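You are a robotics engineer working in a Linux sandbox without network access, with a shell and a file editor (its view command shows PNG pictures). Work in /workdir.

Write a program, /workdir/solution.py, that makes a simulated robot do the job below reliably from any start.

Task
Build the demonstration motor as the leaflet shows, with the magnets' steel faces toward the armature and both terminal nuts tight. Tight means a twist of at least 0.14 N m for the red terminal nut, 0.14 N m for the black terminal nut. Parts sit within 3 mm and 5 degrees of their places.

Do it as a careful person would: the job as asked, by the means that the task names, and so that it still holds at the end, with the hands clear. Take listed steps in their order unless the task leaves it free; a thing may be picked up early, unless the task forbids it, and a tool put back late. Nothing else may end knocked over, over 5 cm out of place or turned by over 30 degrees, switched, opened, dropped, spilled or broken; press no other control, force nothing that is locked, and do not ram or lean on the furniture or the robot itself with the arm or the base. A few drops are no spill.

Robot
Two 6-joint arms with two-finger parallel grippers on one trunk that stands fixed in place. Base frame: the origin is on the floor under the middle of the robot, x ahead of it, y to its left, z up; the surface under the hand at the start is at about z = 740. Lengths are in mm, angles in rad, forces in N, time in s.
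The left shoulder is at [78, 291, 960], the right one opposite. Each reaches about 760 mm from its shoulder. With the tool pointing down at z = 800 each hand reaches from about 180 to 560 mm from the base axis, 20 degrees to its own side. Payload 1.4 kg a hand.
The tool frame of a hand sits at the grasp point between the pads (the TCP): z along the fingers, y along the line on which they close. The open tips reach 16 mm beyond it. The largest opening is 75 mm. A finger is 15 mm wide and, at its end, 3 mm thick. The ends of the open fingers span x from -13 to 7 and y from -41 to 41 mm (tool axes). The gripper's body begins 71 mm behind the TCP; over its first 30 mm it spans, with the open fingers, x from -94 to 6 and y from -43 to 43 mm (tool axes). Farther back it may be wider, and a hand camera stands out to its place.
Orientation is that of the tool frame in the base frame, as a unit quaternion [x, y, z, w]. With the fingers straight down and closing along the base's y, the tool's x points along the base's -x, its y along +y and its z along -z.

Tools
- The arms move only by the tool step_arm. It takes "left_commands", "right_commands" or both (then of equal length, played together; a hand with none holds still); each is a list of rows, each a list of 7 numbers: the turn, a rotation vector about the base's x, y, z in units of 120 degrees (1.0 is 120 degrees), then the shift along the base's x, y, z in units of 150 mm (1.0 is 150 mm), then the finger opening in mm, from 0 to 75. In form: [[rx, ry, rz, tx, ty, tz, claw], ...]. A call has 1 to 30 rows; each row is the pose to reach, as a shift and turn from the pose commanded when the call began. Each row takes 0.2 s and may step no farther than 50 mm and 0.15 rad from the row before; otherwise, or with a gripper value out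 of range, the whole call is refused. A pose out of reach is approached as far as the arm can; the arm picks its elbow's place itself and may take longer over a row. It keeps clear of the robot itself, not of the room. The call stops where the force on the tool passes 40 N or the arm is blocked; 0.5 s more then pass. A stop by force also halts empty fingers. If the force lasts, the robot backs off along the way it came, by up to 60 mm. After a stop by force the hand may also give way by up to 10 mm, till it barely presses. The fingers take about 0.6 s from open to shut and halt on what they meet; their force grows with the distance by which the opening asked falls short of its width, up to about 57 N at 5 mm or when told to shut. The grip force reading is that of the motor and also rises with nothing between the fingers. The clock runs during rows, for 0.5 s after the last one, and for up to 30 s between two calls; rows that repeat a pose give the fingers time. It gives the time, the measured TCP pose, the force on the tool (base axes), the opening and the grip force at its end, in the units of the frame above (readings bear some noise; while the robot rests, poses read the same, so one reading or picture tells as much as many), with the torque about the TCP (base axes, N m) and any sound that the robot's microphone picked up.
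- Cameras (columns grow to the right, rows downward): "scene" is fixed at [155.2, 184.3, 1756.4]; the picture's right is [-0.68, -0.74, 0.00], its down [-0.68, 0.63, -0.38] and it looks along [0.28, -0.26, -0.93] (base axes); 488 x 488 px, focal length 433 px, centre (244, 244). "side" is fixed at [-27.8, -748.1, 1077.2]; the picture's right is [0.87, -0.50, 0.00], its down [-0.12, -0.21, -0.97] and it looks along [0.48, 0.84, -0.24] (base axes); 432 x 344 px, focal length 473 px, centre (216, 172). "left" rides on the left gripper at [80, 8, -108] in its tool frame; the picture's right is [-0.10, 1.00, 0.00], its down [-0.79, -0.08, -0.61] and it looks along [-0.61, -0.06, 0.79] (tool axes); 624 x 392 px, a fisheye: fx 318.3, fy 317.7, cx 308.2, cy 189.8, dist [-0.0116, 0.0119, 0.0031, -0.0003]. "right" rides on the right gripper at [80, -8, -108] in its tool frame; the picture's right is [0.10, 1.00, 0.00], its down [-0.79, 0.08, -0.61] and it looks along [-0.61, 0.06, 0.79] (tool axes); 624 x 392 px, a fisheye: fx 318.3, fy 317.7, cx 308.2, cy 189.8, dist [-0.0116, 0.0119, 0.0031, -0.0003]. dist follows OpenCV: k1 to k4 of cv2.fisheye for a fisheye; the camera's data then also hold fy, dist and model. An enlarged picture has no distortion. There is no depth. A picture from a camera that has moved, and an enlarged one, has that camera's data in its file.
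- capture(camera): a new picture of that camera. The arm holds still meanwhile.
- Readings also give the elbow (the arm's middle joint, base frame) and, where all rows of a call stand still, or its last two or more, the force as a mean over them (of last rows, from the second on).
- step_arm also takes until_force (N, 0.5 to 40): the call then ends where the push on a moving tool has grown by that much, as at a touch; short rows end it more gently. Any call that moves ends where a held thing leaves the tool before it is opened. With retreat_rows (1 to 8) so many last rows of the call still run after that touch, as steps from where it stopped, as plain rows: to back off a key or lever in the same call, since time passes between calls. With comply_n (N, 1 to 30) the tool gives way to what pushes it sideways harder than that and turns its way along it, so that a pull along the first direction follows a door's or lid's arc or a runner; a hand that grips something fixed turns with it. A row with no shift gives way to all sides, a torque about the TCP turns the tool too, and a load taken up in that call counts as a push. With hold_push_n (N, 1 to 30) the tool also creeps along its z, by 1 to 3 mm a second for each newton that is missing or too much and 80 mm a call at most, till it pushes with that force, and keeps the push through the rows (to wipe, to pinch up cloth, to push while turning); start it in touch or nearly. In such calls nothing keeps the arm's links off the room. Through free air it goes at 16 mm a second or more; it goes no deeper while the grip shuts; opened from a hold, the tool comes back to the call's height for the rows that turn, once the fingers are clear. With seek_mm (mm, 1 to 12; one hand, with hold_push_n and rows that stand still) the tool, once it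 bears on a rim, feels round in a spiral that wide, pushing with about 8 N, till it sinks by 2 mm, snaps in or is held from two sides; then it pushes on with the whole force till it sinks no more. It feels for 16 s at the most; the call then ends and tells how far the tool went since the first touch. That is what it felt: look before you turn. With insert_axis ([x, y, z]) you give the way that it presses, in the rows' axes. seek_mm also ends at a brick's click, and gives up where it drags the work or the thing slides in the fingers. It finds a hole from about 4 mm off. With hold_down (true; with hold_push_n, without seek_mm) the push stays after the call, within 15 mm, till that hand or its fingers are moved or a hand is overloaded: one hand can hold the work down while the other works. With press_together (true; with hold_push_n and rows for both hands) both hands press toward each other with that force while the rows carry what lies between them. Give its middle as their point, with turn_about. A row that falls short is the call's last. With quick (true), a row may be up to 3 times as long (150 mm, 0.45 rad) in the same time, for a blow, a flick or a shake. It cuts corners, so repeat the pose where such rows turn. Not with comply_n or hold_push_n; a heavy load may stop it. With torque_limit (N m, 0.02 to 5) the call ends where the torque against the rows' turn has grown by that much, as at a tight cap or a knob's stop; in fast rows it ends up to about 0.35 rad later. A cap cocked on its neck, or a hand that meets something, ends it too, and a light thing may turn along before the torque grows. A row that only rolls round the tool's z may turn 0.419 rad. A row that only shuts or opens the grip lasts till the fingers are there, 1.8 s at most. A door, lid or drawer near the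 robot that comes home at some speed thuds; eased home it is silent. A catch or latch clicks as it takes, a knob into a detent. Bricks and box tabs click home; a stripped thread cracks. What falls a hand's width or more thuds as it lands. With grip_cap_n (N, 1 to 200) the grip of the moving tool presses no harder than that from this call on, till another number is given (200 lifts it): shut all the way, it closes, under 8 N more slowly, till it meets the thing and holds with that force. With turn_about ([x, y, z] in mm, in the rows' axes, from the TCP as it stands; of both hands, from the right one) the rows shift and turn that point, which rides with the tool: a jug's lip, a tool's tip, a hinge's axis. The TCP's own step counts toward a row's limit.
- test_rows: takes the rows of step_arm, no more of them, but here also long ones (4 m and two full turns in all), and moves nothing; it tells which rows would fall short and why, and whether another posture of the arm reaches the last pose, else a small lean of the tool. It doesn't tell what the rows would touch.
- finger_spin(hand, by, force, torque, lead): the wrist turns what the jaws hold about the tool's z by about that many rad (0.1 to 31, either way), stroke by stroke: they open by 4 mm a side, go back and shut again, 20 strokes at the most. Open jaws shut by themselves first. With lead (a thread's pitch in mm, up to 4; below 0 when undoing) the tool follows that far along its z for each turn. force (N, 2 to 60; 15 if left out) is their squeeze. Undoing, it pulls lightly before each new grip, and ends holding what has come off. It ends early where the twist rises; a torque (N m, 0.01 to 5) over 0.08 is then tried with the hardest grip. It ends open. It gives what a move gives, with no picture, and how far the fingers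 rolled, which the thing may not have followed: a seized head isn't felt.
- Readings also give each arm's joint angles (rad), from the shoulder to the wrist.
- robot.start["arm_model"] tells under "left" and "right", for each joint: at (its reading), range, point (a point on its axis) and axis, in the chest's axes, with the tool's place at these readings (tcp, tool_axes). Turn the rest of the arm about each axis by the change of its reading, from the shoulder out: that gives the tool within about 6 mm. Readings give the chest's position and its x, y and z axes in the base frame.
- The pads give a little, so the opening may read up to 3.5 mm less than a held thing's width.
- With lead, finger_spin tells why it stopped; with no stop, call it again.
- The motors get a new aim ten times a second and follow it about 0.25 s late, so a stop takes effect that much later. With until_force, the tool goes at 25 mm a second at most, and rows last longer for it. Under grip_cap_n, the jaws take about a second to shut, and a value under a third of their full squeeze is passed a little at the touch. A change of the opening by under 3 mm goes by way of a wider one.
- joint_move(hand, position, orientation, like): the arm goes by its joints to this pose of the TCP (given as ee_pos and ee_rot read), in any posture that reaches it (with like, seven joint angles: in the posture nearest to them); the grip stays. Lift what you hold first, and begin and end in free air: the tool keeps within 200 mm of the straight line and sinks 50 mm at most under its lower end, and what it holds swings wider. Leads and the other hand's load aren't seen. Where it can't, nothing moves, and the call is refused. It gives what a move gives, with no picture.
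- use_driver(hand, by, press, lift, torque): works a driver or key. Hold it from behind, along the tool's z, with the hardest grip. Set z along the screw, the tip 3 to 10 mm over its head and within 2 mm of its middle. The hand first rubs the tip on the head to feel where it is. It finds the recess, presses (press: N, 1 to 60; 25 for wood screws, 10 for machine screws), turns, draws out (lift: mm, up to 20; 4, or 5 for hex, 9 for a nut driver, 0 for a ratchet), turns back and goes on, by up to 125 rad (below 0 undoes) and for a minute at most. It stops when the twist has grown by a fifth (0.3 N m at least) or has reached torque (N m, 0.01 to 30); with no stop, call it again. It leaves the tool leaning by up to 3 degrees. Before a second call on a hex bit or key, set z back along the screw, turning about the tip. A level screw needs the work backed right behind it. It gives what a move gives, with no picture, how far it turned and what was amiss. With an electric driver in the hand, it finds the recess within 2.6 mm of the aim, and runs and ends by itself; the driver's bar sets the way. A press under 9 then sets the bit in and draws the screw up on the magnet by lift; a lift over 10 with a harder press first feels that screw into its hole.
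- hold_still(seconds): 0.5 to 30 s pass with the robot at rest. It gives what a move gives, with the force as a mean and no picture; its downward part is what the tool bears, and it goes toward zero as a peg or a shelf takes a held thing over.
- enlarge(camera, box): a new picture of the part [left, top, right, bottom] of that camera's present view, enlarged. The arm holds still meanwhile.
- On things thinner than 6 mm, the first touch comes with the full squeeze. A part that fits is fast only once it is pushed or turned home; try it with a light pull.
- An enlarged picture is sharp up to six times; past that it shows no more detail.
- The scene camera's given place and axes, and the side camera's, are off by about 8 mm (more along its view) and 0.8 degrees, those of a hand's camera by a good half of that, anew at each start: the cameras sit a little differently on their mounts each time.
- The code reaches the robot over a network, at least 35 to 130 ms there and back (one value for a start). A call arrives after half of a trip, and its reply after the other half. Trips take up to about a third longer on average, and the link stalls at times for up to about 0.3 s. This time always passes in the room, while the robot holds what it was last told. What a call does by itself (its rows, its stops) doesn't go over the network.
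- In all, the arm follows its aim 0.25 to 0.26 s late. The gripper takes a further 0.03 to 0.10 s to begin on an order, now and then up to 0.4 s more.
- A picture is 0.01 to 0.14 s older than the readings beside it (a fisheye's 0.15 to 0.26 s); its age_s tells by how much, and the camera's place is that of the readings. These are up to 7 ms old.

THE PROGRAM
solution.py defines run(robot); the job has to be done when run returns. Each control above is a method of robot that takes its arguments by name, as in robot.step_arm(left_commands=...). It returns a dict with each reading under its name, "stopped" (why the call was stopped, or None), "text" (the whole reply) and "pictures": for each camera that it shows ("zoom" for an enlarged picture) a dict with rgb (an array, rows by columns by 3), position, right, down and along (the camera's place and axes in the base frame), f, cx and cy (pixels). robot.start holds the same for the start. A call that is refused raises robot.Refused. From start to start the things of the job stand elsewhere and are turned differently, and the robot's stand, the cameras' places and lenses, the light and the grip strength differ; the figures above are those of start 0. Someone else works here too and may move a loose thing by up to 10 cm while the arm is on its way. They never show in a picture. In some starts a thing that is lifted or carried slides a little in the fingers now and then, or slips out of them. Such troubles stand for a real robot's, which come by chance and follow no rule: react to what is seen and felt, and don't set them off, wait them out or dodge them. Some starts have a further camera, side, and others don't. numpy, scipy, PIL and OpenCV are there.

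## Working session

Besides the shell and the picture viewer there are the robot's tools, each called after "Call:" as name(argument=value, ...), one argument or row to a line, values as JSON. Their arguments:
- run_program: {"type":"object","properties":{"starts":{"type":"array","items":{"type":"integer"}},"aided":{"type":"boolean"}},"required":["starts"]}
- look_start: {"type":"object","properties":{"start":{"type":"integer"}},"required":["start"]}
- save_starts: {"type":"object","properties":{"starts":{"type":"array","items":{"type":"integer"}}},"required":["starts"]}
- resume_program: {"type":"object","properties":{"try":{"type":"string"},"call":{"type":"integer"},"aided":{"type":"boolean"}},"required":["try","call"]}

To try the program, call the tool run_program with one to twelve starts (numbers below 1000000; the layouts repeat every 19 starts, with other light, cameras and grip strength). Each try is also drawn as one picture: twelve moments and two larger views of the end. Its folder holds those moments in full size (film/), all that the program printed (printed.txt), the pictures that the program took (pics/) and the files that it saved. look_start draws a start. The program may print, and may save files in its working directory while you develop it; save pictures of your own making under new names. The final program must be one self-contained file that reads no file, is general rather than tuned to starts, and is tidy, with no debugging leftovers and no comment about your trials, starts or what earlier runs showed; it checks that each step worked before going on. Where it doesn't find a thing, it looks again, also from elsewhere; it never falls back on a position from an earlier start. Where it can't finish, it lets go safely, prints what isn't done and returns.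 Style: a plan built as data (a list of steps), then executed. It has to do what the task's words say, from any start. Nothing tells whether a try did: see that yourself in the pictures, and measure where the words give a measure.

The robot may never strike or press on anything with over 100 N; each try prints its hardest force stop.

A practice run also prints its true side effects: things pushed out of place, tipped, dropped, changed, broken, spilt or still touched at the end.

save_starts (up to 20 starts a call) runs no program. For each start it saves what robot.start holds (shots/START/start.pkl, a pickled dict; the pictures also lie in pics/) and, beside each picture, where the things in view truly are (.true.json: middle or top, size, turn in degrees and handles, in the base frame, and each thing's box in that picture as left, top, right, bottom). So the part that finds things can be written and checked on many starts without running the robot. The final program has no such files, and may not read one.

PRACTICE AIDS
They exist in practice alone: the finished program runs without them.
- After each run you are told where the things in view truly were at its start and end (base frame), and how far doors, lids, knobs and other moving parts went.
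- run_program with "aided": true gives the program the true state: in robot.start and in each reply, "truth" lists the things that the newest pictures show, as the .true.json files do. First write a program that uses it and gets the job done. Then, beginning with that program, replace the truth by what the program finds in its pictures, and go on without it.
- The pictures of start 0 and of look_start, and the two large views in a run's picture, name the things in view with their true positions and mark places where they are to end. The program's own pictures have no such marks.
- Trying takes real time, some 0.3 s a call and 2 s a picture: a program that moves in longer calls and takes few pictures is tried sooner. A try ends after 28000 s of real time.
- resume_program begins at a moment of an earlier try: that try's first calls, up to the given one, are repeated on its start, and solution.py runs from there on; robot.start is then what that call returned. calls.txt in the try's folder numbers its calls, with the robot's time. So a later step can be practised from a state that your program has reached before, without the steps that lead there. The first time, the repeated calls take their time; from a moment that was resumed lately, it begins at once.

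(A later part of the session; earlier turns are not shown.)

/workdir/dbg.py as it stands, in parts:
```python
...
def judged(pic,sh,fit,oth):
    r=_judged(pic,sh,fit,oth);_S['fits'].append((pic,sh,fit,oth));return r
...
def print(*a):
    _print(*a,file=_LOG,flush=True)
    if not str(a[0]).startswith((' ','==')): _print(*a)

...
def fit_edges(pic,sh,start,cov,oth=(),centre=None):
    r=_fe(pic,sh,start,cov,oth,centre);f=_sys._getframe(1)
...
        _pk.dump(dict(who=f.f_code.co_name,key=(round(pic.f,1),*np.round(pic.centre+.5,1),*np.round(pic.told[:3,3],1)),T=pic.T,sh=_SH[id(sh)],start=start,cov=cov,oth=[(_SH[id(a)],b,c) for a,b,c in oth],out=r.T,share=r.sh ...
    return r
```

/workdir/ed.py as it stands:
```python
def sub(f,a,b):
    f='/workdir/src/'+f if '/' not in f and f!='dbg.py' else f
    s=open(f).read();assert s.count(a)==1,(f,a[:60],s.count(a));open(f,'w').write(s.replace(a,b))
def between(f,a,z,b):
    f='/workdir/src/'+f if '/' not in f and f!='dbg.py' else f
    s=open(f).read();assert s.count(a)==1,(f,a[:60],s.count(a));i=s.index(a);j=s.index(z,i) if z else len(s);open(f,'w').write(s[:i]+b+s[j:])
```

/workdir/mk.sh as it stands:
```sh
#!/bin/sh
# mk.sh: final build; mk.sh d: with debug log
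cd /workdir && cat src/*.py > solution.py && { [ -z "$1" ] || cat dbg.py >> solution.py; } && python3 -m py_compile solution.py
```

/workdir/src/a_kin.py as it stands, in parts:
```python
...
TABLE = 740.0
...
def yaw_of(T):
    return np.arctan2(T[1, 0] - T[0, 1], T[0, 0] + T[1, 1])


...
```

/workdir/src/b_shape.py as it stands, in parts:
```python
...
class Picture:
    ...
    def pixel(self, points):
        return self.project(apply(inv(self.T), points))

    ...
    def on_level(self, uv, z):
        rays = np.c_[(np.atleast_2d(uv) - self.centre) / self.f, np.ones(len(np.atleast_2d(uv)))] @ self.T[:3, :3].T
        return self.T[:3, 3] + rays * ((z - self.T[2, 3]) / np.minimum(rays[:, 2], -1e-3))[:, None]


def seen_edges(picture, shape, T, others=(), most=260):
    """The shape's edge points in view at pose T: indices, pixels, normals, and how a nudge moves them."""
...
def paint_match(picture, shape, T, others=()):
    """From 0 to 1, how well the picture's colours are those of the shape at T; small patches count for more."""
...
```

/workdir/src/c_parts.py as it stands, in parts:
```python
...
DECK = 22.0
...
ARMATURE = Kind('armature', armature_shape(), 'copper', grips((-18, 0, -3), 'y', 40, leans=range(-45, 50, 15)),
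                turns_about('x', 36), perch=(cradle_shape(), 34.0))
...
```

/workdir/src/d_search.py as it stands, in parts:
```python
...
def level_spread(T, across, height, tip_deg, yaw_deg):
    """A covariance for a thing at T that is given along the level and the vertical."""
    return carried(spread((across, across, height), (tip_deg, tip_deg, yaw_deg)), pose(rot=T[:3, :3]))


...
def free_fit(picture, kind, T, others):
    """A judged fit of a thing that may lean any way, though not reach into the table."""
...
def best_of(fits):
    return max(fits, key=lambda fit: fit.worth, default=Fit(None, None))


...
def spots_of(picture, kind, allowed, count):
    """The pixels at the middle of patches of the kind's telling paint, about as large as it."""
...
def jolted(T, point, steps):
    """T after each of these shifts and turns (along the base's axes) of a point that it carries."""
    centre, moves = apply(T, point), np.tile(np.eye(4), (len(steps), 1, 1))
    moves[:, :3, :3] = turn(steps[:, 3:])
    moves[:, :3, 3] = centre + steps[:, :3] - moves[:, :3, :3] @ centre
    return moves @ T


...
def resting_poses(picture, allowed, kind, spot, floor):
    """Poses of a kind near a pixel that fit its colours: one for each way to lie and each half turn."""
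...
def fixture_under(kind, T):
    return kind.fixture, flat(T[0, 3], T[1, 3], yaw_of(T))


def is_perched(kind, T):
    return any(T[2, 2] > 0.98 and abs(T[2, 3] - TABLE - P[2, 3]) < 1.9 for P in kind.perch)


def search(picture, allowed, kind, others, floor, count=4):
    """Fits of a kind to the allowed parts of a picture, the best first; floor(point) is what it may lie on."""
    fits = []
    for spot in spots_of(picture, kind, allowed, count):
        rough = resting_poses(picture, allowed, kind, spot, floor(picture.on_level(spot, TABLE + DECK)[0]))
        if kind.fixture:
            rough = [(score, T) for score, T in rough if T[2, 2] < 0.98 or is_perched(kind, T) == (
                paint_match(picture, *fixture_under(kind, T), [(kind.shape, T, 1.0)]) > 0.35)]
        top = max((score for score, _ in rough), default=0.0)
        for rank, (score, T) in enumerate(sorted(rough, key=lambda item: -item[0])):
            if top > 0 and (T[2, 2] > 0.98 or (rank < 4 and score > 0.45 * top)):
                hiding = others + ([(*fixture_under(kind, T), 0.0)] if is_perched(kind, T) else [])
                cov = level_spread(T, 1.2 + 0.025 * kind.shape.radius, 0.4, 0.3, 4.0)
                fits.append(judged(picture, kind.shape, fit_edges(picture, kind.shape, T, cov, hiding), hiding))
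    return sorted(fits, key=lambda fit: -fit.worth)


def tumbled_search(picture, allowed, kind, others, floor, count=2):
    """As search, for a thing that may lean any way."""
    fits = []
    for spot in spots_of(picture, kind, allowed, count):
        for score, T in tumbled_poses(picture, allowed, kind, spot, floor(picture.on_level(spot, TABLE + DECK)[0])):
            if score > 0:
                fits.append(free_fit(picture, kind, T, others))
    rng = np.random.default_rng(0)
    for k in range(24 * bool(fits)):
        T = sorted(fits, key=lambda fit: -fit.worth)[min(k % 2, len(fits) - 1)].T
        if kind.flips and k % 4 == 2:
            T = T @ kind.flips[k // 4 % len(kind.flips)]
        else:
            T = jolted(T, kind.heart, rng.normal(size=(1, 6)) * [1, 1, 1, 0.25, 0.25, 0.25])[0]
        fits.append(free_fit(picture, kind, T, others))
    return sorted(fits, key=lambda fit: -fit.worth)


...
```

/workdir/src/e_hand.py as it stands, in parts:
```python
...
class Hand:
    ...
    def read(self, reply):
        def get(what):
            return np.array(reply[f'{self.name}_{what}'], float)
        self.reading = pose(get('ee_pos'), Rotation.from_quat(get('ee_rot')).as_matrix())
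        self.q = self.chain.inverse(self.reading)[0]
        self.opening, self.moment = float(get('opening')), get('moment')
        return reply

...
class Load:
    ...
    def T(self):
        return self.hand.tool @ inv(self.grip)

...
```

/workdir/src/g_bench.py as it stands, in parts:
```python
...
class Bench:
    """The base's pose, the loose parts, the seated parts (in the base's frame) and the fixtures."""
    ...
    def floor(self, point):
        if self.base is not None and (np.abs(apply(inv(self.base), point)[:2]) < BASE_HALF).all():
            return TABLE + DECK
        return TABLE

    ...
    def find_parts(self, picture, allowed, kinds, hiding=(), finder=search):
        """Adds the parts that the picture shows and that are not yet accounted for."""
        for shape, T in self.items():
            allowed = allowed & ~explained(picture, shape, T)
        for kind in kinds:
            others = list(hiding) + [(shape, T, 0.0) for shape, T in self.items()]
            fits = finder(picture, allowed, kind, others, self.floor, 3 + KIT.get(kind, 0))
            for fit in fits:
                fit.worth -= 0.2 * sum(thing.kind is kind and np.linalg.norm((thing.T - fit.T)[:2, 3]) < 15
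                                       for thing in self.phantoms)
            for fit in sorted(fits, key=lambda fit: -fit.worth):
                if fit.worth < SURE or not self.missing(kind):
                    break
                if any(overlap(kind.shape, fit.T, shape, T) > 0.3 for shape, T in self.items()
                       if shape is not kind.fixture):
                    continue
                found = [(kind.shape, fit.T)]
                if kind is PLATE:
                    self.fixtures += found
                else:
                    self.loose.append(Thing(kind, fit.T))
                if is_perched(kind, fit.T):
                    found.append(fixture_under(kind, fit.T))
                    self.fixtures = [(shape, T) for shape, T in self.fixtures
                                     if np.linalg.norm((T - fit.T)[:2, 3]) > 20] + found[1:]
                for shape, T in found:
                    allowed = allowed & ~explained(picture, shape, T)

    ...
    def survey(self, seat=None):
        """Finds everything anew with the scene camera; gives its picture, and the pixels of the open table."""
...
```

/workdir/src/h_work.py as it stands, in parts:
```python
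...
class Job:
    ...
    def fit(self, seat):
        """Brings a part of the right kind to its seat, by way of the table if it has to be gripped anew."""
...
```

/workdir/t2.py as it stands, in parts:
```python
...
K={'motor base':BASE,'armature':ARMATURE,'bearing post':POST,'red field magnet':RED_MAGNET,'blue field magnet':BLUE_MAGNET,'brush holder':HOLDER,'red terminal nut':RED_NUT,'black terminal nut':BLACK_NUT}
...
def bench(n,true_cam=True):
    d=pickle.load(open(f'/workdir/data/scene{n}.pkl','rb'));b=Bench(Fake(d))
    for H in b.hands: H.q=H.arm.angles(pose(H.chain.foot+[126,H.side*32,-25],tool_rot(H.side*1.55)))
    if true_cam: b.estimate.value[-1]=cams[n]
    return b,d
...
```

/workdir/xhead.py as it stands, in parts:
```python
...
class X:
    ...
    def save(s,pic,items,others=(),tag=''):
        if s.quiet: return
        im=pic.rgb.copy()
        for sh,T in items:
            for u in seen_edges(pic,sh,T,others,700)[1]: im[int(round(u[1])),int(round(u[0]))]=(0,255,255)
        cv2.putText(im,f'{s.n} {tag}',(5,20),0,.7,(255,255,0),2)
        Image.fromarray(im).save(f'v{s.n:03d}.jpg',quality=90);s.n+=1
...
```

```bash
cd /workdir; cat src/i_run.py; cat t2.py; cat dbg.py
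```

```text
# ----------------------------------------------------------------------------
# The plan, as the leaflet has it
# ----------------------------------------------------------------------------

UPRIGHT = [(0, 0)]
CORNERS = [(7, 5), (-7, -5), (-7, 5), (7, -5)]
STUD_POST = Seat(POST, flat(64, 0, 0, DECK - 12), 12, UPRIGHT + CORNERS)
FAR_POST = Seat(POST, flat(-64, 0, 0, DECK - 12), 12, UPRIGHT + CORNERS)
BEARINGS = Seat(ARMATURE, flat(0, 0, 0, DECK + 33.8), 10.5, UPRIGHT)
SOUTH = Seat(BLUE_MAGNET, flat(-22, 32, np.pi, DECK - 8.5), 8.5, [(5, 7), (-5, 7)])
NORTH = Seat(RED_MAGNET, flat(-22, -32, 0, DECK - 8.5), 8.5, [(5, -7), (-5, -7)])
MINUS_BRUSH = Seat(HOLDER, flat(34, 31.85, np.pi, DECK - 3), 22.5, [(0, 10), (7, 7), (-7, 7)], (34, 46))
PLUS_BRUSH = Seat(HOLDER, flat(34, -31.85, 0, DECK - 3), 22.5, [(0, -10), (7, -7), (-7, -7)], (34, -46))
MINUS = Seat(BLACK_NUT, flat(34, 46, 0, DECK + 15), 4.5, ring(12, 8), (34, 46))
PLUS = Seat(RED_NUT, flat(34, -46, 0, DECK + 15), 4.5, ring(12, 8), (34, -46))
SEATS = [STUD_POST, FAR_POST, BEARINGS, SOUTH, NORTH, MINUS_BRUSH, PLUS_BRUSH, MINUS, PLUS]

PLAN = [
    ('find the kit and calibrate the arms', Job.calibrate, ()),
    ('set the base within reach', Job.place_base, (SEATS,)),
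    ('stand a post in the slot by the studs', Job.fit, (STUD_POST,)),
    ('stand a post in the other slot', Job.fit, (FAR_POST,)),
    ('lay the armature in the posts', Job.fit, (BEARINGS,)),
    ('stand the blue magnet at S', Job.fit, (SOUTH,)),
    ('stand the red magnet at N', Job.fit, (NORTH,)),
    ('put a brush holder on the minus stud', Job.fit, (MINUS_BRUSH,)),
    ('put a brush holder on the plus stud', Job.fit, (PLUS_BRUSH,)),
    ('screw the black nut tight on the minus stud', Job.tighten, (MINUS,)),
    ('screw the red nut tight on the plus stud', Job.tighten, (PLUS,)),
    ('see that the loose-fitting parts are still home', Job.inspect, (SEATS[:5],)),
    ('take the hands clear', Job.employ, ()),
]
ATTEMPTS = 6


def perform(job, name, action, arguments, refusal):
    """Does one step; after any trouble it clears the hands, looks round and tries again."""
    seat = next((argument for argument in arguments if isinstance(argument, Seat)), None)
    for attempt in range(ATTEMPTS):
        try:
            if attempt:
                job.clear_hands()
                job.look_round(seat)
            action(job, *arguments)
            return True
        except (Trouble, refusal) as trouble:
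            print(f'{name}: {trouble}')
    return False


def run(robot):
    job = Job(robot)
    for number, (name, action, arguments) in enumerate(PLAN):
        if not perform(job, name, action, arguments, robot.Refused):
            perform(job, 'let go', Job.clear_hands, (), robot.Refused)
            print('Not done:', '; '.join(step[0] for step in PLAN[number:]))
            return
    print('The motor is built and both nuts are tight.')
exec(open('/workdir/dev.py').read())
S,cams=pickle.load(open('/workdir/data/colours.pkl','rb'))
K={'motor base':BASE,'armature':ARMATURE,'bearing post':POST,'red field magnet':RED_MAGNET,'blue field magnet':BLUE_MAGNET,'brush holder':HOLDER,'red terminal nut':RED_NUT,'black terminal nut':BLACK_NUT}
class Fake:
    def __init__(s,d): s.start=d['start'];s.t=list(d['tiles'])
    def enlarge(s,**k): return dict(pictures=dict(zoom=s.t.pop(0)))
def bench(n,true_cam=True):
    d=pickle.load(open(f'/workdir/data/scene{n}.pkl','rb'));b=Bench(Fake(d))
    for H in b.hands: H.q=H.arm.angles(pose(H.chain.foot+[126,H.side*32,-25],tool_rot(H.side*1.55)))
    if true_cam: b.estimate.value[-1]=cams[n]
    return b,d
if __name__=='__main__':
  _s=search;LOG=[]
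  def search(p,a,k,*r):
    global PIC;PIC=p;f=_s(p,a,k,*r);LOG.append((k,f));return f
  ims=[]
  for n in map(int,sys.argv[1:]):
    b,d=bench(n);t0=time.time();LOG.clear();b.survey();out=[]
    for k,fits in LOG:
        tr=[t for t in d['truth'] if K.get(t['name']) is k];good=[];bad=0
        for f in fits:
            c=apply(f.T,k.shape.middle);ok=False
            for i,t in enumerate(tr):
                e=np.degrees(wrap(yaw_of(f.T)-np.radians(t['yaw'])))
                if np.linalg.norm(c-t['centre'])<(8 if k is BASE else 3.5) and (f.T[2,2]>.9)!=(t['centre'][2]==750) and ('nut' in k.name or abs(e)<10 or (k is POST and abs(e)>170)):
                    ok=True
                    if i not in [g[0] for g in good]: good.append((i,f.worth))
            if not ok: bad=max(bad,f.worth)
        out.append(k.name[:5]+k.name[-1]+' '+','.join(f'{w*100:.0f}' for _,w in good)+f'/{bad*100:.0f}'+('!!' if k is not PLATE and (len(good)<len(tr) or min(w for _,w in good)<max(bad,SURE)) else ''))
    print(n,' | '.join(out),len(b.loose),len(b.fixtures),round(time.time()-t0))
    ims.append(cv2.resize(b.relief().height[::-1,::-1],None,fx=.28,fy=.28,interpolation=cv2.INTER_AREA)[...,None].repeat(3,2).astype(float).__pow__(.5).__mul__(16).clip(0,255).astype(np.uint8))
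  tile(ims[:12],3)


import pickle as _pk, time as _tm, sys as _sys
from PIL import Image as _Im
np.set_printoptions(precision=1, suppress=True, linewidth=170)
_DEG=np.array([1,1,1,57.3,57.3,57.3]);_S=dict(n=0,last=None,calls=0,t=0,fits=[])
def _save(pic,fits,tag):
    im=pic.rgb.clip(0,255).astype(np.uint8).copy()
    for sh,T,oth in fits:
        for u in seen_edges(pic,sh,T,oth,700)[1]: im[int(round(u[1])),int(round(u[0]))]=(0,255,255)
    cv2.putText(im,f"{_S['n']} {tag}",(5,20),0,.7,(255,255,0),2);_Im.fromarray(im).save(f"v{_S['n']:03d}.jpg",quality=88);_S['n']+=1;return _S['n']-1
_judged=judged
def judged(pic,sh,fit,oth):
    r=_judged(pic,sh,fit,oth);_S['fits'].append((pic,sh,fit,oth));return r
def _best(sh):
    f=[x for x in _S['fits'] if x[1] is sh];return max(f,key=lambda x:x[2].worth) if f else None
def _wrap(cls,name,after=None,before=None):
    f=getattr(cls,name)
    def g(s,*a,**k):
        c=before(s,*a,**k) if before else None
        try: r=f(s,*a,**k)
        except Trouble as e:
            if after: after(s,c,'TROUBLE',*a,**k)
            raise
        if after: after(s,c,r,*a,**k)
        return r
    setattr(cls,name,g)
def _clr(*a,**k): _S['fits']=[]
def _show(sh,tag,extra=''):
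    b=_best(sh)
    if b: print(f"  {tag} v{_save(b[0],[(sh,b[2].T,b[3])],tag)} w{b[2].worth:.2f} s{b[2].share:.2f} n{b[2].count} {extra}")
_read=Hand.read
def _rd(s,reply): _S['t']=reply.get('time',0);_S['calls']+=1;s.reply=reply;return _read(s,reply)
Hand.read=_rd
_wrap(Job,'learn_from_base',lambda s,c,r,h,b:_show(BASE.shape,'calib '+h.name),_clr)
_wrap(Bench,'sight_base',lambda s,c,r,*a,**k:_show(BASE.shape,'base',None if r is None else gap(c,r)*_DEG),lambda s,*a,**k:(_clr(),s.base)[1])
_wrap(Bench,'sight_part',lambda s,c,r,h,t:_show(t.kind.shape,'part',None if r is None else (r[:3,3],gap(c,r)*_DEG)),lambda s,h,t:(_clr(),t.T)[1])
_wrap(Bench,'sight_seat',lambda s,c,r,h,seat:_show(seat.kind.shape,'seat',r if r is None or isinstance(r,str) else (seat.kind.name[:5],gap(seat.place,r)*_DEG,seat.holds(r),[round(x[2].worth,2) for x in _S['fits'] if x[1] is seat.kind.shape])),_clr)
_wrap(Load,'refit',lambda s,c,r,*a:_show(s.kind.shape,'held',f"{gap(c,s.grip)*_DEG} op{s.hand.opening} "+' '.join(f'{x[2].share:.2f}' for x in _S['fits'])),lambda s,*a:(_clr(),s.grip)[1])
_wrap(Job,'see_nut',lambda s,c,r,h,seat:_show(seat.kind.shape,'nut',f"{r} tool {h.tool[:3,3]} z{s.bench.seated.get(seat,seat.place)[2,3]-seat.place[2,3]:.1f}"),_clr)
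def _sv(s,c,r,*a):
    if isinstance(r,str): return
    print(f"  survey v{_save(r[0],[(sh,T,[]) for sh,T in s.items()],'survey')} c{_S['call']} base",None if s.base is None else (s.base[:2,3],round(np.degrees(yaw_of(s.base)))),[f"{t.kind.name[:3]}{t.kind.name[-1]} {t.T[0,3]:.0f},{t.T[1,3]:.0f}"+('' if t.T[2,2]>.9 else ' lying') for t in s.loose],'wanted',[k.name for k in s.wanted()])
_wrap(Bench,'survey',_sv)
_wrap(Job,'take',lambda s,c,r,t,ch:None if isinstance(r,str) else print(f" took {t.kind.name} {r.hand.name} z{(t.T@r.grip)[:3,2]} w{r.width} op{r.hand.opening} cost{r.cost:.1f} final {r.final} slack{gap(r.grip,s.load.grip)*_DEG} t{_S['t']:.0f}"))
_wrap(Hand,'descend',lambda s,c,r,T,*a,**k:np.linalg.norm((s.tool-lifted(T,a[0][-1]))[:3,3])>2.8 and print('  down err',(s.tool-lifted(T,a[0][-1]))[:3,3]))
_wrap(Job,'slide_base',None,lambda s,m:print(' drag',m.hand.name,m.width,m.target[:2,3],round(np.degrees(yaw_of(m.target)))))
_wrap(Job,'put_down',None,lambda s,*a,**k:print(' put_down'))
def _pl(s,c,r,*a,**k):
    fr=_sys._getframe(2)
    if fr.f_code.co_name=='feel': fr=fr.f_back
    if fr.f_code.co_name=='offer' and not isinstance(r,str):
        L=fr.f_locals;D=inv(L['base'])@L['load'].T@inv(L['place']);m=L['seat'].mouth
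        print(f"   ins lean{np.degrees(L['lean'][:2])} at{(apply(D,m)-m)[:2]} rot{turn_of(D[:3,:3])*57.3} sunk{L['sunk']():.1f}")
    if fr.f_code.co_name=='twist': print(f"   tw {fr.f_locals['angle']:.2f} Mz {s.moment[2]:.2f} yaw {np.degrees(yaw_of(s.tool@np.diag([1,-1,-1,1]))):.1f} {s.tool[:3,3]} op{s.opening}")
    if fr.f_code.co_name=='tighten': print(f"   st{fr.f_locals['stroke']} {r} Mz{s.moment[2]:.2f} op{s.opening} {s.tool[:3,3]-fr.f_locals['centre']} turned {sum(fr.f_locals['turned']):.1f}")
_wrap(Job,'offer',lambda s,c,r,seat,p,lean:print(f"  OFFER {seat.kind.name} {np.degrees(lean[:2])} {r}"))
_wrap(Hand,'bend',_pl);_wrap(Hand,'follow',_pl)
_perform=perform
def perform(job,name,*a):
    print(f"== {name} c{_S.get('call')} t{_S['t']:.0f} cpu{_tm.process_time():.0f}");return _perform(job,name,*a)
_print=print
_LOG=open('log.txt','w')
def print(*a):
    _print(*a,file=_LOG,flush=True)
    if not str(a[0]).startswith((' ','==')): _print(*a)

_init=Job.__init__
def _ji(s,robot):
    global JOB;JOB=s;rec=open('replies.pkl','wb');_pk.dump(dict(robot.start),rec)
    class P:
        start=robot.start
        def __getattr__(p,name):
            def call(**k):
                try: r=getattr(robot,name)(**k)
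                except robot.Refused as e: _pk.dump((name,str(e)),rec);rec.flush();raise
                _pk.dump((name,dict(r,pictures={c:dict(d,rgb=None) for c,d in r.get('pictures',{}).items()})),rec);rec.flush();_S['call']=_S.get('call',0)+1
                if name=='test_rows' and 'every row is in reach' not in r['text']: print('  test_rows',len(list(k.values())[0]),r['text'][r['text'].find('('):][:130].replace('\n',' '))
                if r.get('stopped'): print('  STOP',r['stopped'][:150])
                if 'sound' in r['text'] or 'heard' in r['text']: print('  SOUND',[l for l in r['text'].split('\n') if 'sound' in l or 'heard' in l])
                return r
            return call
    _init(s,P())
Job.__init__=_ji
def _tr(s,c,r,T,*a,**k):
    e=(s.reading-s.aim)[:3,3]
    if np.linalg.norm(e)>9: print('  travel lag',e)
_wrap(Hand,'travel',_tr)
def _fp(s,c,r,pic,al,kinds,*a,**k):
    if pic.T[2,3]<1400: print(f"  sweep v{_save(pic,[(sh,T,[]) for sh,T in s.items()],'sweep')} c{_S['call']} wanted",[k.name for k in s.wanted()])
_wrap(Bench,'find_parts',_fp)
_wrap(Job,'push_free',None,lambda s,t:print(' push_free',t.kind.name))

_SH={id(k.shape):k.name for k in (BASE,ARMATURE,POST,HOLDER,*MAGNETS,*NUTS,PLATE)};_SH.update({id(POST.fixture):'rack',id(ARMATURE.fixture):'cradle',id(PALM):'palm',id(FINGERS[1]):'f1',id(FINGERS[-1]):'f-1'})
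_fe=fit_edges;_DUMP=open('fits.pkl','wb')
def fit_edges(pic,sh,start,cov,oth=(),centre=None):
    r=_fe(pic,sh,start,cov,oth,centre);f=_sys._getframe(1)
    while f.f_code.co_name in('fitted','close_fit','<genexpr>','<listcomp>'): f=f.f_back
    if f.f_code.co_name=='refit': r.worth=r.share+(cov[3,3]+cov[4,4]+cov[5,5]<.005)*(1+len(_S['fits']));_S['fits'].append((pic,sh,r,oth))
    if f.f_code.co_name not in('search','free_fit'):
        _pk.dump(dict(who=f.f_code.co_name,key=(round(pic.f,1),*np.round(pic.centre+.5,1),*np.round(pic.told[:3,3],1)),T=pic.T,sh=_SH[id(sh)],start=start,cov=cov,oth=[(_SH[id(a)],b,c) for a,b,c in oth],out=r.T,share=r.share,v=_S['n']),_DUMP);_DUMP.flush()
    return r
```

```bash
cd /workdir; cat > t14.py <<'E'
exec(open('/workdir/t2.py').read().split("if __name__")[0])
_s=search
def search(p,a,k,*r):
    f=_s(p,a,k,*r);print(' ',k.name,[(x.T[:3,3].round(),round(x.worth,2)) for x in f[:3]]);return f
for n in map(int,sys.argv[1:]):
    b,d=bench(n);b.survey();print([(t['name'],t['centre']) for t in d['truth'] if K.get(t['name']) in (None,ARMATURE)]);print([T[:3,3].round() for s,T in b.fixtures])
E
python3 t14.py 30; cat src/c_parts.py | sed -n 1,206p
```

```text
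  base [(array([429.,  22., 738.]), np.float64(0.86)), (array([429.,  22., 738.]), np.float64(0.86)), (array([429.,  22., 738.]), np.float64(0.37))]
[('armature', [590.0, 315.0, 774.0])]
[array([ 470., -231.,  740.]), array([470., 330., 740.]), array([470., 270., 740.])]


# ----------------------------------------------------------------------------
# The kit and the gripper, in mm
# ----------------------------------------------------------------------------

DECK = 22.0
BASE_HALF = (95, 70)


def base_shape():
    s = Shape(0.1).prism(rounded(*BASE_HALF, 6), 2, DECK, 'wood')
    for k, magnet, terminal in ((1, 'blue', 'black'), (-1, 'red', 'red')):
        s.mark(oblong(k * 64 - 4.3, k * 64 + 4.3, -9.3, 9.3), DECK, 'hole')
        s.mark(oblong(-40.4, -3.6, k * 32 - 8.4, k * 32 + 8.4), DECK, 'hole')
        s.mark(oblong(25.25, 42.75, k * 31.85 - 23.8, k * 31.85 + 23.8), DECK)
        s.mark(ring(9, 32, -22, k * 55), DECK, magnet).mark(ring(9, 32, 62, k * 55), DECK, terminal)
        s.prism(ring(2.4, 16, 34, k * 46), DECK, DECK + 19.5, 'brass')
    return s.finish()


def post_shape():
    s = Shape().box(-3.95, 3.95, -13, 13, 12, 43.3, 'brass').box(-3.95, 3.95, -9, 9, 0, 12, 'brass')
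    horn = np.array([[2.85, 43.3], [13, 43.3], [13, 54], [4.85, 54], [2.85, 51]])
    for k in (1, -1):
        s.prism(horn * [k, 1], -3.95, 3.95, 'brass', ALONG_X)
    return s.finish()


def armature_shape():
    s = Shape()
    for x0, x1, r0, r1, paint in ((-78, 78, 2.5, 2.5, 'steel'), (-37, -7, 20, 20, 'iron'),
                                  (-45, -37, 12.5, 18.5, 'copper'), (-7, 1, 18.5, 12.5, 'copper'),
                                  (1, 23, 5, 5, 'brown'), (23, 45, 8, 8, 'copper'),
                                  (55, 59, 5.3, 5.3, 'brass'), (-59, -55, 5.3, 5.3, 'brass')):
        s.prism(ring(r0, 24), x0, x1, paint, ALONG_X, ring(r1, 24))
    return s.finish()


# Half the outline of the letter on top of each magnet; the other half is this one turned about.
LETTERS = {'red': [(-4.3, 5.1), (-4.3, -5.1), (-2.5, -5.1), (-2.45, 2.55), (1.8, -5.1)],
           'blue': [(-2.3, 5), (-3.9, 3.5), (-3.8, 1), (-2.4, -0.2), (1.4, -1.3), (2.2, -2.6), (1.3, -3.5),
                    (-0.7, -3.6), (-2.6, -2.3), (-4.2, -2.6), (-3.1, -4.5), (-1, -5.2)]}


def magnet_shape(paint):
    s = Shape(0.3).box(-17.8, 17.8, -7.7, 6.1, 9, 59.9, paint).box(-17.8, 17.8, -7.7, 7.9, 0.1, 9, paint)
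    s.mark(np.vstack([LETTERS[paint], np.negative(LETTERS[paint])]) - [0.15, 0.9], 60)
    return s.box(-17.9, 17.9, 6.1, 8, 9, 59.9, 'steel').finish()


def holder_shape():
    s = Shape().prism(rounded(8, 23, 2), 0, 13, 'brown').mark(ring(2.86, 24, 0, -14.1), 13, 'hole')
    return s.box(-5.5, 5.5, 22, 23, 13, 44, 'copper').box(-5.5, 5.5, 5, 22, 13, 13.7, 'copper').finish()


def nut_shape(paint):
    s = Shape().prism(ring(9.8), 4, 14, paint).prism(ring(6.6), 0, 4, paint)
    return s.mark(ring(2.87, 24), 14, 'hole').mark(ring(2.87, 24), 0, 'hole', -1.0).finish()


def rack_shape():
    """The piece of the rack round one post."""
    return Shape().box(-30, 30, -22.5, 22.5, 0, 16, 'dark').finish()


def plate_shape():
    s = Shape().box(-45, 45, -20, 20, 0, 3, 'dark')
    return s.prism(ring(2.2, 12, -21), 3, 12, 'dark').prism(ring(2.2, 12, 21), 3, 12, 'dark').finish()


def cradle_shape():
    s = Shape().prism(rounded(80, 30, 2), 0, 3, 'dark')
    for x in (-64, 64):
        s.box(x - 4, x + 4, -13, 13, 3, 31.5, 'dark')
        s.box(x - 4, x + 4, -13, -2.85, 31.5, 42, 'dark').box(x - 4, x + 4, 2.85, 13, 31.5, 42, 'dark')
    return s.finish()


# Sections of a finger: z, how far back it reaches in x, and how thick it is.
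FINGER = np.array([(16, -1, 2.7), (13, -5, 3.4), (8, -11.5, 4.2), (0, -20.5, 5.7), (-12, -31, 7.9),
                   (-21, -39, 11.8), (-31, -47.5, 16), (-40, -60.5, 19.8), (-51, -92, 24)])


def finger_shape(side):
    levels = [np.array([(back, 0, z), (6.2, 0, z), (6.2, side * thick, z), (back, side * 0.6 * thick, z)])
              for z, back, thick in FINGER]
    s = Shape()
    for low, high in zip(levels, levels[1:]):
        s.solid(low, high, 'dark', 'none')
    return s.box(-95, 8, *sorted((0, side * 24)), -75, -51, 'dark', 'none').finish()


CAMERA = np.array([80.0, 0.0, -108.0])
FINGERS = {side: finger_shape(side) for side in (1, -1)}
PALM = Shape().box(-95, 8, -46, 46, -100, -60, 'dark', 'none').finish()


def gripper_points():
    """Points all over the gripper, and how each shifts with half the grip's width and half the opening."""
    points, inner = [], []
    for z in (16, 13, 9, 4, -2, -8, -15, -23, -32, -41, -51):
        back, thick = (np.interp(-z, -FINGER[:, 0], FINGER[:, k]) for k in (1, 2))
        for x in np.linspace(back, 6.2, int((6.2 - back) / (5 + 0.15 * (16 - z))) + 2):
            for side in (1, -1):
                points += [(x, 0, z), (x, side * thick, z)]
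                inner += [(side, 0), (0, side)]
    body = [(x, y, -60) for x in np.linspace(-95, 8, 7) for y in np.linspace(-46, 46, 7)]
    body += [(x, y, z) for x in (-97, 10) for y in (-50, 0, 50) for z in (-85, -110)]
    body += [(x, y, z) for x in (65, 81, 97) for y in (-22, 0, 22) for z in (-103, -135)]
    body += [(x, y, z) for x, y in ring(40, 8, -44) for z in (-140, -175, -210)]
    return np.array(points + body, float), np.array(inner + [(0, 0)] * len(body), float)


GRIPPER, GRIPPER_SHIFT = gripper_points()


def gripper(width, opening):
    """Points on all that the fingers sweep from that opening to that width."""
    return GRIPPER + np.outer(GRIPPER_SHIFT @ [width / 2, opening / 2], [0, 1, 0])


def tipped(x_deg, y_deg):
    return pose(rot=turn((0, np.radians(y_deg), 0)) @ turn((np.radians(x_deg), 0, 0)))


ACROSS = {'x': turn((0, 0, np.pi / 2)), 'y': np.eye(3), 'z': turn((np.pi / 2, 0, 0))}


def grips(point, across, width, cost=0.0, leans=range(-180, 180, 15), yaws=(0, np.pi), pad=(-1, 0, 10)):
    """Tool poses, in a part's frame, that close across one of its axes with a point of the pads on a point of it."""
    rots = [ACROSS[across] @ tool_rot(yaw, np.radians(lean)) for yaw in yaws for lean in leans]
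    return [(pose(point - rot @ pad, rot), width, cost) for rot in rots]


class Kind:
    """A sort of thing: its shape, its telling paint, ways to grip it, turns that change nothing and ways it can lie.

    flips are the axes about which half a turn changes it but little; perch is its fixture, and its height there."""

    def __init__(self, name, shape, paint, ways=(), twins=(np.eye(4),), rests=((0, 0),), flips='', perch=None):
        self.name, self.shape, self.paint, self.twins = name, shape, paint, np.array(twins)
        self.heart = shape.skin[paint][0].mean(0)
        self.tools = np.array([self.twins @ G for G, _, _ in ways])
        self.widths = np.array([width for _, width, _ in ways], float)
        self.costs = np.array([cost for _, _, cost in ways])
        self.rests = [lifted(T, -apply(T, shape.corners)[:, 2].min()) for T in (tipped(*r) for r in rests)]
        self.flips = [pose(shape.middle) @ turns_about(axis, 2)[1] @ pose(-shape.middle) for axis in flips]
        self.fixture, self.perch = (None, []) if perch is None else (perch[0], [pose((0, 0, perch[1]))])


def turns_about(axis, count):
    return [pose(rot=turn(np.eye(3)['xyz'.index(axis)] * 2 * np.pi * k / count)) for k in range(count)]


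def magnet_kind(paint):
    ways = grips((0, 0, 42), 'x', 35.6) + grips((0, 0, 42), 'y', 16, 0.2)
    for y in (-4, 4):
        ways += grips((0, y, 44), 'x', 35.6, 0.6) + grips((0, y, 16), 'x', 35.6, 2.0)
    ways += grips((0, 0, 16), 'y', 16, 2.0) + grips((0, 0, 30), 'z', 59.8, 3.0)
    return Kind(f'{paint} magnet', magnet_shape(paint), paint, ways,
                rests=((0, 0), (90, 0), (-90, 0), (0, 90), (0, -90), (180, 0)), flips='xyz')


def nut_kind(paint):
    ways = grips((0, 0, 9.5), 'y', 19.6, leans=(0,), yaws=(0,), pad=(0, 0, 10))
    for z, cost in ((9.5, 0.1), (12.0, 0.5), (5.0, 1.5)):
        ways += grips((0, 0, z), 'y', 19.6, cost, [a for a in range(-175, 180, 10) if abs(a) > 10], (0,))
    return Kind(f'{paint} nut', nut_shape(paint), paint, ways, turns_about('z', 24), ((0, 0), (90, 0), (180, 0)), 'x')


def holder_kind():
    ways = grips((0, 0, 11), 'y', 46, 0.5)
    for y in (-12, -3, 6):
        ways += grips((0, y, 11), 'x', 16, 0.02 * abs(y + 3)) + grips((0, y, 13.5), 'x', 16, 0.7, range(-45, 50, 15))
    for x in (-3, 3):
        ways += grips((x, 0, 8), 'y', 46, 1.0) + grips((x, -6, 6.5), 'z', 13, 3.0)
    return Kind('brush holder', holder_shape(), 'brown', ways,
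                rests=((0, 0), (0, 90), (0, -90), (-90, 0), (-214.6, 0)))


def post_kind():
    ways = grips((0, 0, 33), 'x', 7.9, yaws=(0,)) + grips((0, 0, 17), 'x', 7.9, 2.0, yaws=(0,))
    for x in (0, -4, 4, -6.5, 6.5):
        ways += grips((x, 0, 33), 'y', 26, 0.3 + 0.18 * abs(x), yaws=(0,))
    for x in (0, -4, 4):
        ways += grips((x, 0, 27), 'z', 54, 3.0)
    return Kind('post', post_shape(), 'brass', ways, turns_about('z', 2), ((0, 0), (0, 90), (90, 0)), 'x',
                (rack_shape(), 4.0))


def base_kind():
    """The base is pinched between its two magnet pockets, or between one of them and its edge."""
    ways = []
    for x, y, width, cost in ((-18, 0, 47.2, 0.0), (-22, 55.2, 29.6, 0.4), (-22, -55.2, 29.6, 0.4)):
        ways += grips((x, y, DECK + 0.5), 'y', width, cost, range(-15, 35, 15))
    return Kind('base', base_shape(), 'wood', ways)


BASE = base_kind()
ARMATURE = Kind('armature', armature_shape(), 'copper', grips((-18, 0, -3), 'y', 40, leans=range(-45, 50, 15)),
                turns_about('x', 36), perch=(cradle_shape(), 34.0))
POST, HOLDER = post_kind(), holder_kind()
MAGNETS = RED_MAGNET, BLUE_MAGNET = magnet_kind('red'), magnet_kind('blue')
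NUTS = RED_NUT, BLACK_NUT = nut_kind('red'), nut_kind('black')
PLATE = Kind('plate', plate_shape(), 'dark', twins=turns_about('z', 2))
```

```bash
cd /workdir; cat > t14.py <<'E'
exec(open('/workdir/t2.py').read().split("if __name__")[0])
_s=search
def search(p,a,k,*r):
    f=_s(p,a,k,*r);print(' ',k.name,[(x.T[:3,3].round(),round(float(x.worth),2)) for x in f[:3]]);return f
Bench.find_parts.__defaults__=((),search)
for n in map(int,sys.argv[1:]):
    b,d=bench(n);b.survey();print([(t['name'],t['centre']) for t in d['truth'] if K.get(t['name']) in (None,ARMATURE)]);print([T[:3,3].round() for s,T in b.fixtures])
E
python3 t14.py 30 | cut -c1-220
```

```text
  base [(array([429.,  22., 738.]), 0.86), (array([429.,  22., 738.]), 0.86), (array([429.,  22., 738.]), 0.37)]
  plate [(array([ 470., -231.,  740.]), 0.83), (array([580., 299., 740.]), 0.51), (array([470., 294., 740.]), 0.26)]
  armature [(array([582., 315., 774.]), 0.36), (array([585., 315., 774.]), 0.26), (array([586., 315., 774.]), 0.23)]
  post [(array([470., 330., 744.]), 0.86), (array([470., 270., 744.]), 0.76), (array([495., 331., 753.]), 0.42)]
  red magnet [(array([ 392., -145.,  740.]), 0.75), (array([ 394., -149.,  800.]), 0.59), (array([ 393., -146.,  740.]), 0.38)]
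  blue magnet [(array([ 738., -256.,  740.]), 0.7), (array([ 738., -256.,  740.]), 0.7), (array([ 726., -243.,  758.]), 0.58)]
  brush holder [(array([578., -16., 740.]), 0.82), (array([521., 183., 740.]), 0.79), (array([571., -11., 764.]), 0.36)]
  red nut [(array([ 309., -155.,  740.]), 0.85), (array([ 309., -155.,  740.]), 0.84), (array([ 309., -155.,  740.]), 0.84)]
  black nut [(array([ 538., -254.,  740.]), 0.92), (array([ 541., -262.,  750.]), 0.63), (array([ 532., -247.,  750.]), 0.58)]
[('armature', [590.0, 315.0, 774.0])]
[array([ 470., -231.,  740.]), array([470., 330., 740.]), array([470., 270., 740.])]
```

```bash
cd /workdir; cat r10.py; cat > t14.py <<'E'
exec(open('/workdir/t2.py').read().split("if __name__")[0])
_s=search
def search(p,a,k,o,fl,c=4):
    if k is ARMATURE:
        for spot in spots_of(p,k,a,c):
            r=resting_poses(p,a,k,spot,TABLE)
            print(p.on_level(spot,770)[0].round(),[(round(float(s)),T[:3,3].round(),round(np.degrees(yaw_of(T))),round(paint_match(p,*fixture_under(k,T),[(k.shape,T,1.0)]),2)) for s,T in r])
    f=_s(p,a,k,o,fl,c)
    if k is ARMATURE:
        print(' ',k.name,[(x.T[:3,3].round(),round(np.degrees(yaw_of(x.T))),round(float(x.worth),2)) for x in f[:6]])
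        u=p.pixel(np.array([590,315,774.])).astype(int);im=p.rgb.clip(0,255).astype(np.uint8).copy();im[~a]//=2
        for e in seen_edges(p,k.shape,f[0].T,[],700)[1]: im[int(round(e[1])),int(round(e[0]))]=(0,255,255)
        Image.fromarray(cv2.resize(im[max(0,u[1]-130):u[1]+130,max(0,u[0]-130):u[0]+130],None,fx=2,fy=2)).save('pics/m.png')
    return f
Bench.find_parts.__defaults__=((),search)
for n in map(int,sys.argv[1:]):
    b,d=bench(n);b.survey();print([(t['name'],t['centre'],t['yaw']) for t in d['truth'] if K.get(t['name']) in (None,ARMATURE)])
E
python3 t14.py 30 | cut -c1-420
```

```text
exec(open('/workdir/t2.py').read().split("if __name__")[0])
for n in map(int,sys.argv[1:]):
    b,d=bench(n);p=mosaic(b.robot);al=b.overview(p)
    tr=[t for t in d['truth'] if 'arma' in t['name']][0]
    print(n,tr['centre'],tr['yaw'],[(f.T[:3,3].round().tolist(),round(np.degrees(yaw_of(f.T))),round(f.worth,2),round(f.share,2)) for f in search(p,al,ARMATURE,[],b.floor,4)[:3]])
    if n==30:
        for s in spots_of(p,ARMATURE,al,4): print(p.on_level(s,774).round(),[(round(sc),T[:3,3].round().tolist(),round(np.degrees(yaw_of(T))),round(paint_match(p,*fixture_under(ARMATURE,T),[(ARMATURE.shape,T,1.)]),2)) for sc,T in resting_poses(p,al,ARMATURE,s,740)])
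[586. 296. 770.] [(1250, array([594., 314., 760.]), -88, np.float64(0.91)), (450, array([589., 322., 760.]), 95, np.float64(0.85)), (1079, array([586., 314., 774.]), -71, np.float64(0.68)), (475, array([582., 319., 774.]), 96, np.float64(0.77))]
[468. 321. 770.] [(637, array([475., 313., 760.]), 67, np.float64(0.49)), (562, array([462., 267., 760.]), -108, np.float64(0.48)), (642, array([463., 312., 774.]), 99, np.float64(0.51)), (630, array([470., 288., 774.]), -73, np.float64(0.53))]
[580. 368. 770.] [(775, array([586., 359., 760.]), 106, np.float64(0.58)), (1079, array([593., 313., 760.]), -74, np.float64(0.74)), (761, array([582., 359., 774.]), 108, np.float64(0.55)), (1175, array([585., 315., 774.]), -78, np.float64(0.76))]
[570. -12. 770.] [(-368, array([587., -16., 760.]), 162, np.float64(0.39)), (-544, array([605., -28., 760.]), -23, np.float64(0.37)), (-374, array([587., -16., 774.]), 160, np.float64(0.39)), (-428, array([555.,  -9., 774.]), -12, np.float64(0.25))]
  armature [(array([582., 315., 774.]), -86, 0.36), (array([585., 315., 774.]), -77, 0.26), (array([586., 315., 774.]), 90, 0.23), (array([588., 360., 774.]), 96, 0.17), (array([460., 311., 774.]), 97, 0.12), (array([466., 291., 774.]), -68, 0.09)]
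[('armature', [590.0, 315.0, 774.0], -90.0)]
```

View /workdir/pics/m.png

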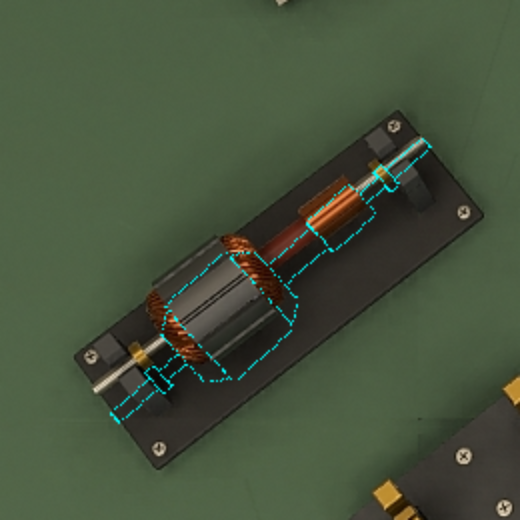

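```bash
cd /workdir; python3 - <<'E'
from ed import *
between('src/d_search.py','def search(picture','def tumbled_search','''def level_fit(picture, kind, T, others):
    """A judged fit of a thing that may be shifted and turned on the level."""
    hiding = others + ([(*fixture_under(kind, T), 0.0)] if is_perched(kind, T) else [])
    cov = level_spread(T, 1.2 + 0.025 * kind.shape.radius, 0.4, 0.3, 4.0)
    return judged(picture, kind.shape, fit_edges(picture, kind.shape, T, cov, hiding), hiding)


def ranked(fits):
    return sorted(fits, key=lambda fit: -fit.worth)


def search(picture, allowed, kind, others, floor, count=4):
    """Fits of a kind to the allowed parts of a picture, the best first; floor(point) is what it may lie on."""
    fits = []
    for spot in spots_of(picture, kind, allowed, count):
        rough = resting_poses(picture, allowed, kind, spot, floor(picture.on_level(spot, TABLE + DECK)[0]))
        if kind.fixture:
            rough = [(score, T) for score, T in rough if T[2, 2] < 0.98 or is_perched(kind, T) == (
                paint_match(picture, *fixture_under(kind, T), [(kind.shape, T, 1.0)]) > 0.35)]
        top = max((score for score, _ in rough), default=0.0)
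        for rank, (score, T) in enumerate(sorted(rough, key=lambda item: -item[0])):
            if top > 0 and (T[2, 2] > 0.98 or (rank < 4 and score > 0.45 * top)):
                fits.append(level_fit(picture, kind, T, others))
    rng, width = np.random.default_rng(0), 0.06 * kind.shape.radius
    for step in rng.normal(size=(16, 1, 6)) * [width, width, 0, 0, 0, 0.08]:
        if 0.15 < best_of(fits).worth < 0.6:
            fits.append(level_fit(picture, kind, jolted(best_of(fits).T, kind.heart, step)[0], others))
    return ranked(fits)


''')
sub('src/d_search.py',"T = sorted(fits, key=lambda fit: -fit.worth)[min(k % 2, len(fits) - 1)].T","T = ranked(fits)[min(k % 2, len(fits) - 1)].T")
sub('src/d_search.py',"""        fits.append(free_fit(picture, kind, T, others))
    return sorted(fits, key=lambda fit: -fit.worth)""","""        fits.append(free_fit(picture, kind, T, others))
    return ranked(fits)""")
sub('src/g_bench.py',"for fit in sorted(fits, key=lambda fit: -fit.worth):","for fit in ranked(fits):")
E
sed -i "s/not in('search','free_fit')/not in('level_fit','free_fit')/" dbg.py
sed -i 's/^  ims=\[\]/  ims=[];Bench.find_parts.__defaults__=((),search)/' t2.py
grep -n "class Fit" -A12 src/b_shape.py; cat dev.py | head -20; (python3 t2.py 20 21 22 23 24 25 26 27 28 29 > /tmp/a.txt &  python3 t2.py 30 31 32 33 34 35 36 37 38 > /tmp/b.txt; wait); cat /tmp/a.txt /tmp/b.txt
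```

```text
271:class Fit:
272-    """A fitted pose T, its covariance, what the pictures alone tell, and the share of edges met."""
273-
274-    def __init__(self, T, cov, info=None, share=0.0, count=0):
275-        self.T, self.cov, self.share, self.count, self.worth = T, cov, share, count, 0.0
276-        self.info = np.zeros((6, 6)) if info is None else info
277-
278-
279-def spread(shift, twist_deg):
280-    """A covariance from standard deviations (one or three each) in mm and degrees."""
281-    return np.diag(np.r_[np.broadcast_to(shift, 3), np.radians(np.broadcast_to(twist_deg, 3))] ** 2)
282-
283-
import sys,pickle,glob,time,os
src=''.join(open(f).read() for f in sorted(glob.glob('/workdir/src/*.py')))
exec(compile(src,'all','exec'),globals())
from PIL import Image
np.set_printoptions(precision=2,suppress=True,linewidth=170)
def draw(pic,items,k=1,others=(),crop=None):
    im=cv2.resize(pic.rgb,None,fx=k,fy=k,interpolation=cv2.INTER_CUBIC)
    for sh,T in items:
        _,uv,n,_=seen_edges(pic,sh,T,others,5000)
        for u in (uv+.5)*k-.5:
            x,y=int(round(u[0])),int(round(u[1]))
            im[y:y+(1 if k<2 else 2),x:x+(1 if k<2 else 2)]=(0,255,255)
    return im
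def tile(ims,cols,out='/workdir/pics/m.png',size=None):
    if size: ims=[cv2.resize(i,(size,int(size*i.shape[0]/i.shape[1])),interpolation=cv2.INTER_AREA) for i in ims]
    h=max(i.shape[0] for i in ims);w=max(i.shape[1] for i in ims)
    W=np.zeros((h*((len(ims)+cols-1)//cols),w*cols,3),np.uint8)
    for k,i in enumerate(ims): W[k//cols*h:k//cols*h+i.shape[0],k%cols*w:k%cols*w+i.shape[1]]=i
    Image.fromarray(W).save(out)
def rd(r,h): return pose(r[h+'_ee_pos'],Rotation.from_quat(r[h+'_ee_rot']).as_matrix())
20 basee 90/37 | platee /87 | armate 70/17 | postt 80,79/25 | red mt 88/80 | blue t 82/77 | brushr 86,70/53 | red nt 88/52 | blackt 86/52 9 4 14
21 basee 91/37 | platee /83 | armate 70/20 | postt 93,92/28 | red mt 85/78 | blue t 57/66!! | brushr 87,78/40 | red nt 83/46 | blackt 90/50 9 4 14
22 basee 87/39 | platee /79 | armate 77/31 | postt 93,92/41 | red mt 82/59 | blue t 79/62 | brushr 81,80/33 | red nt 62/60 | blackt 89/53 9 4 16
23 basee 87/36 | platee /86 | armate 67/17 | postt 80,77/30 | red mt 72/66 | blue t 87/76 | brushr 85,81/55 | red nt 83/52 | blackt 86/53 9 4 12
24 basee 83/36 | platee /89 | armate 61/27 | postt 73/73!! | red mt 90/78 | blue t 80/54 | brushr 81,75/35 | red nt 88/45 | blackt 86/45 9 4 16
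25 basee 77/34 | platee /80 | armate 67/23 | postt 89,77/41 | red mt 71/60 | blue t 71/71!! | brushr 85,83/40 | red nt 86/44 | blackt 89/50 9 4 13
26 basee 86/38 | platee /83 | armate 62/20 | postt 74,71/24 | red mt 78/59 | blue t 81/74 | brushr 88,85/38 | red nt 83/51 | blackt 92/55 9 4 14
27 basee 85/38 | platee /83 | armate 68/14 | postt 89,69/41 | red mt 77/66 | blue t 77/63 | brushr 85,80/60 | red nt 86/57 | blackt 93/62 9 4 13
28 basee 84/37 | platee /77 | armate 65/23 | postt 68,66/25 | red mt 72/47 | blue t 85/83 | brushr 72,72/47 | red nt 86/47 | blackt 92/60 9 4 14
29 basee 83/34 | platee /85 | armate 64/19 | postt 77,76/27 | red mt 82/74 | blue t 79/65 | brushr 87,85/60 | red nt 85/50 | blackt 86/51 9 4 10
30 basee 86/37 | platee /83 | armate 67/36 | postt 86,76/42 | red mt 75/59 | blue t 70/58 | brushr 82,79/37 | red nt 85/46 | blackt 92/63 9 4 15
31 basee 86/38 | platee /83 | armate 65/21 | postt 78,74/41 | red mt /56!! | blue t 82/56 | brushr 88/40!! | red nt 85/47 | blackt 92/53 8 4 15
32 basee 83/36 | platee /82 | armate 69/19 | postt 82,82/42 | red mt 85/59 | blue t 77/53 | brushr 87,82/41 | red nt 86/48 | blackt 90/53 9 4 14
33 basee 82/37 | platee /87 | armate 59/17 | postt 78,76/20 | red mt 80/59 | blue t 80/63 | brushr 80,73/44 | red nt 86/42 | blackt 86/45 9 4 17
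34 basee 81/35 | platee /89 | armate 60/16 | postt 77,72/24 | red mt 87/73 | blue t 87/84 | brushr 86,74/31 | red nt 79/48 | blackt 83/48 9 4 14
35 basee 72/30 | platee /84 | armate 59/20 | postt 76,75/22 | red mt 86/80 | blue t 87/69 | brushr 81,79/35 | red nt 83/48 | blackt 78/47 9 4 15
36 basee 84/37 | platee /80 | armate 63/20 | postt 78,76/23 | red mt 79/67 | blue t 83/75 | brushr 81,78/34 | red nt 84/43 | blackt 87/49 9 4 14
37 basee 83/33 | platee /86 | armate 62/15 | postt 79,76/24 | red mt 87/84 | blue t 92/85 | brushr 75,68/58 | red nt 82/46 | blackt 81/49 9 4 12
38 basee 86/37 | platee /82 | armate 64/20 | postt 82,75/23 | red mt 84/80 | blue t 68/61 | brushr 83,71/34 | red nt 85/47 | blackt 83/46 9 4 13
```

```bash
cd /workdir; ./mk.sh d; cat drop.py >> solution.py; python3 -m py_compile solution.py
```

```text
(no output)
```

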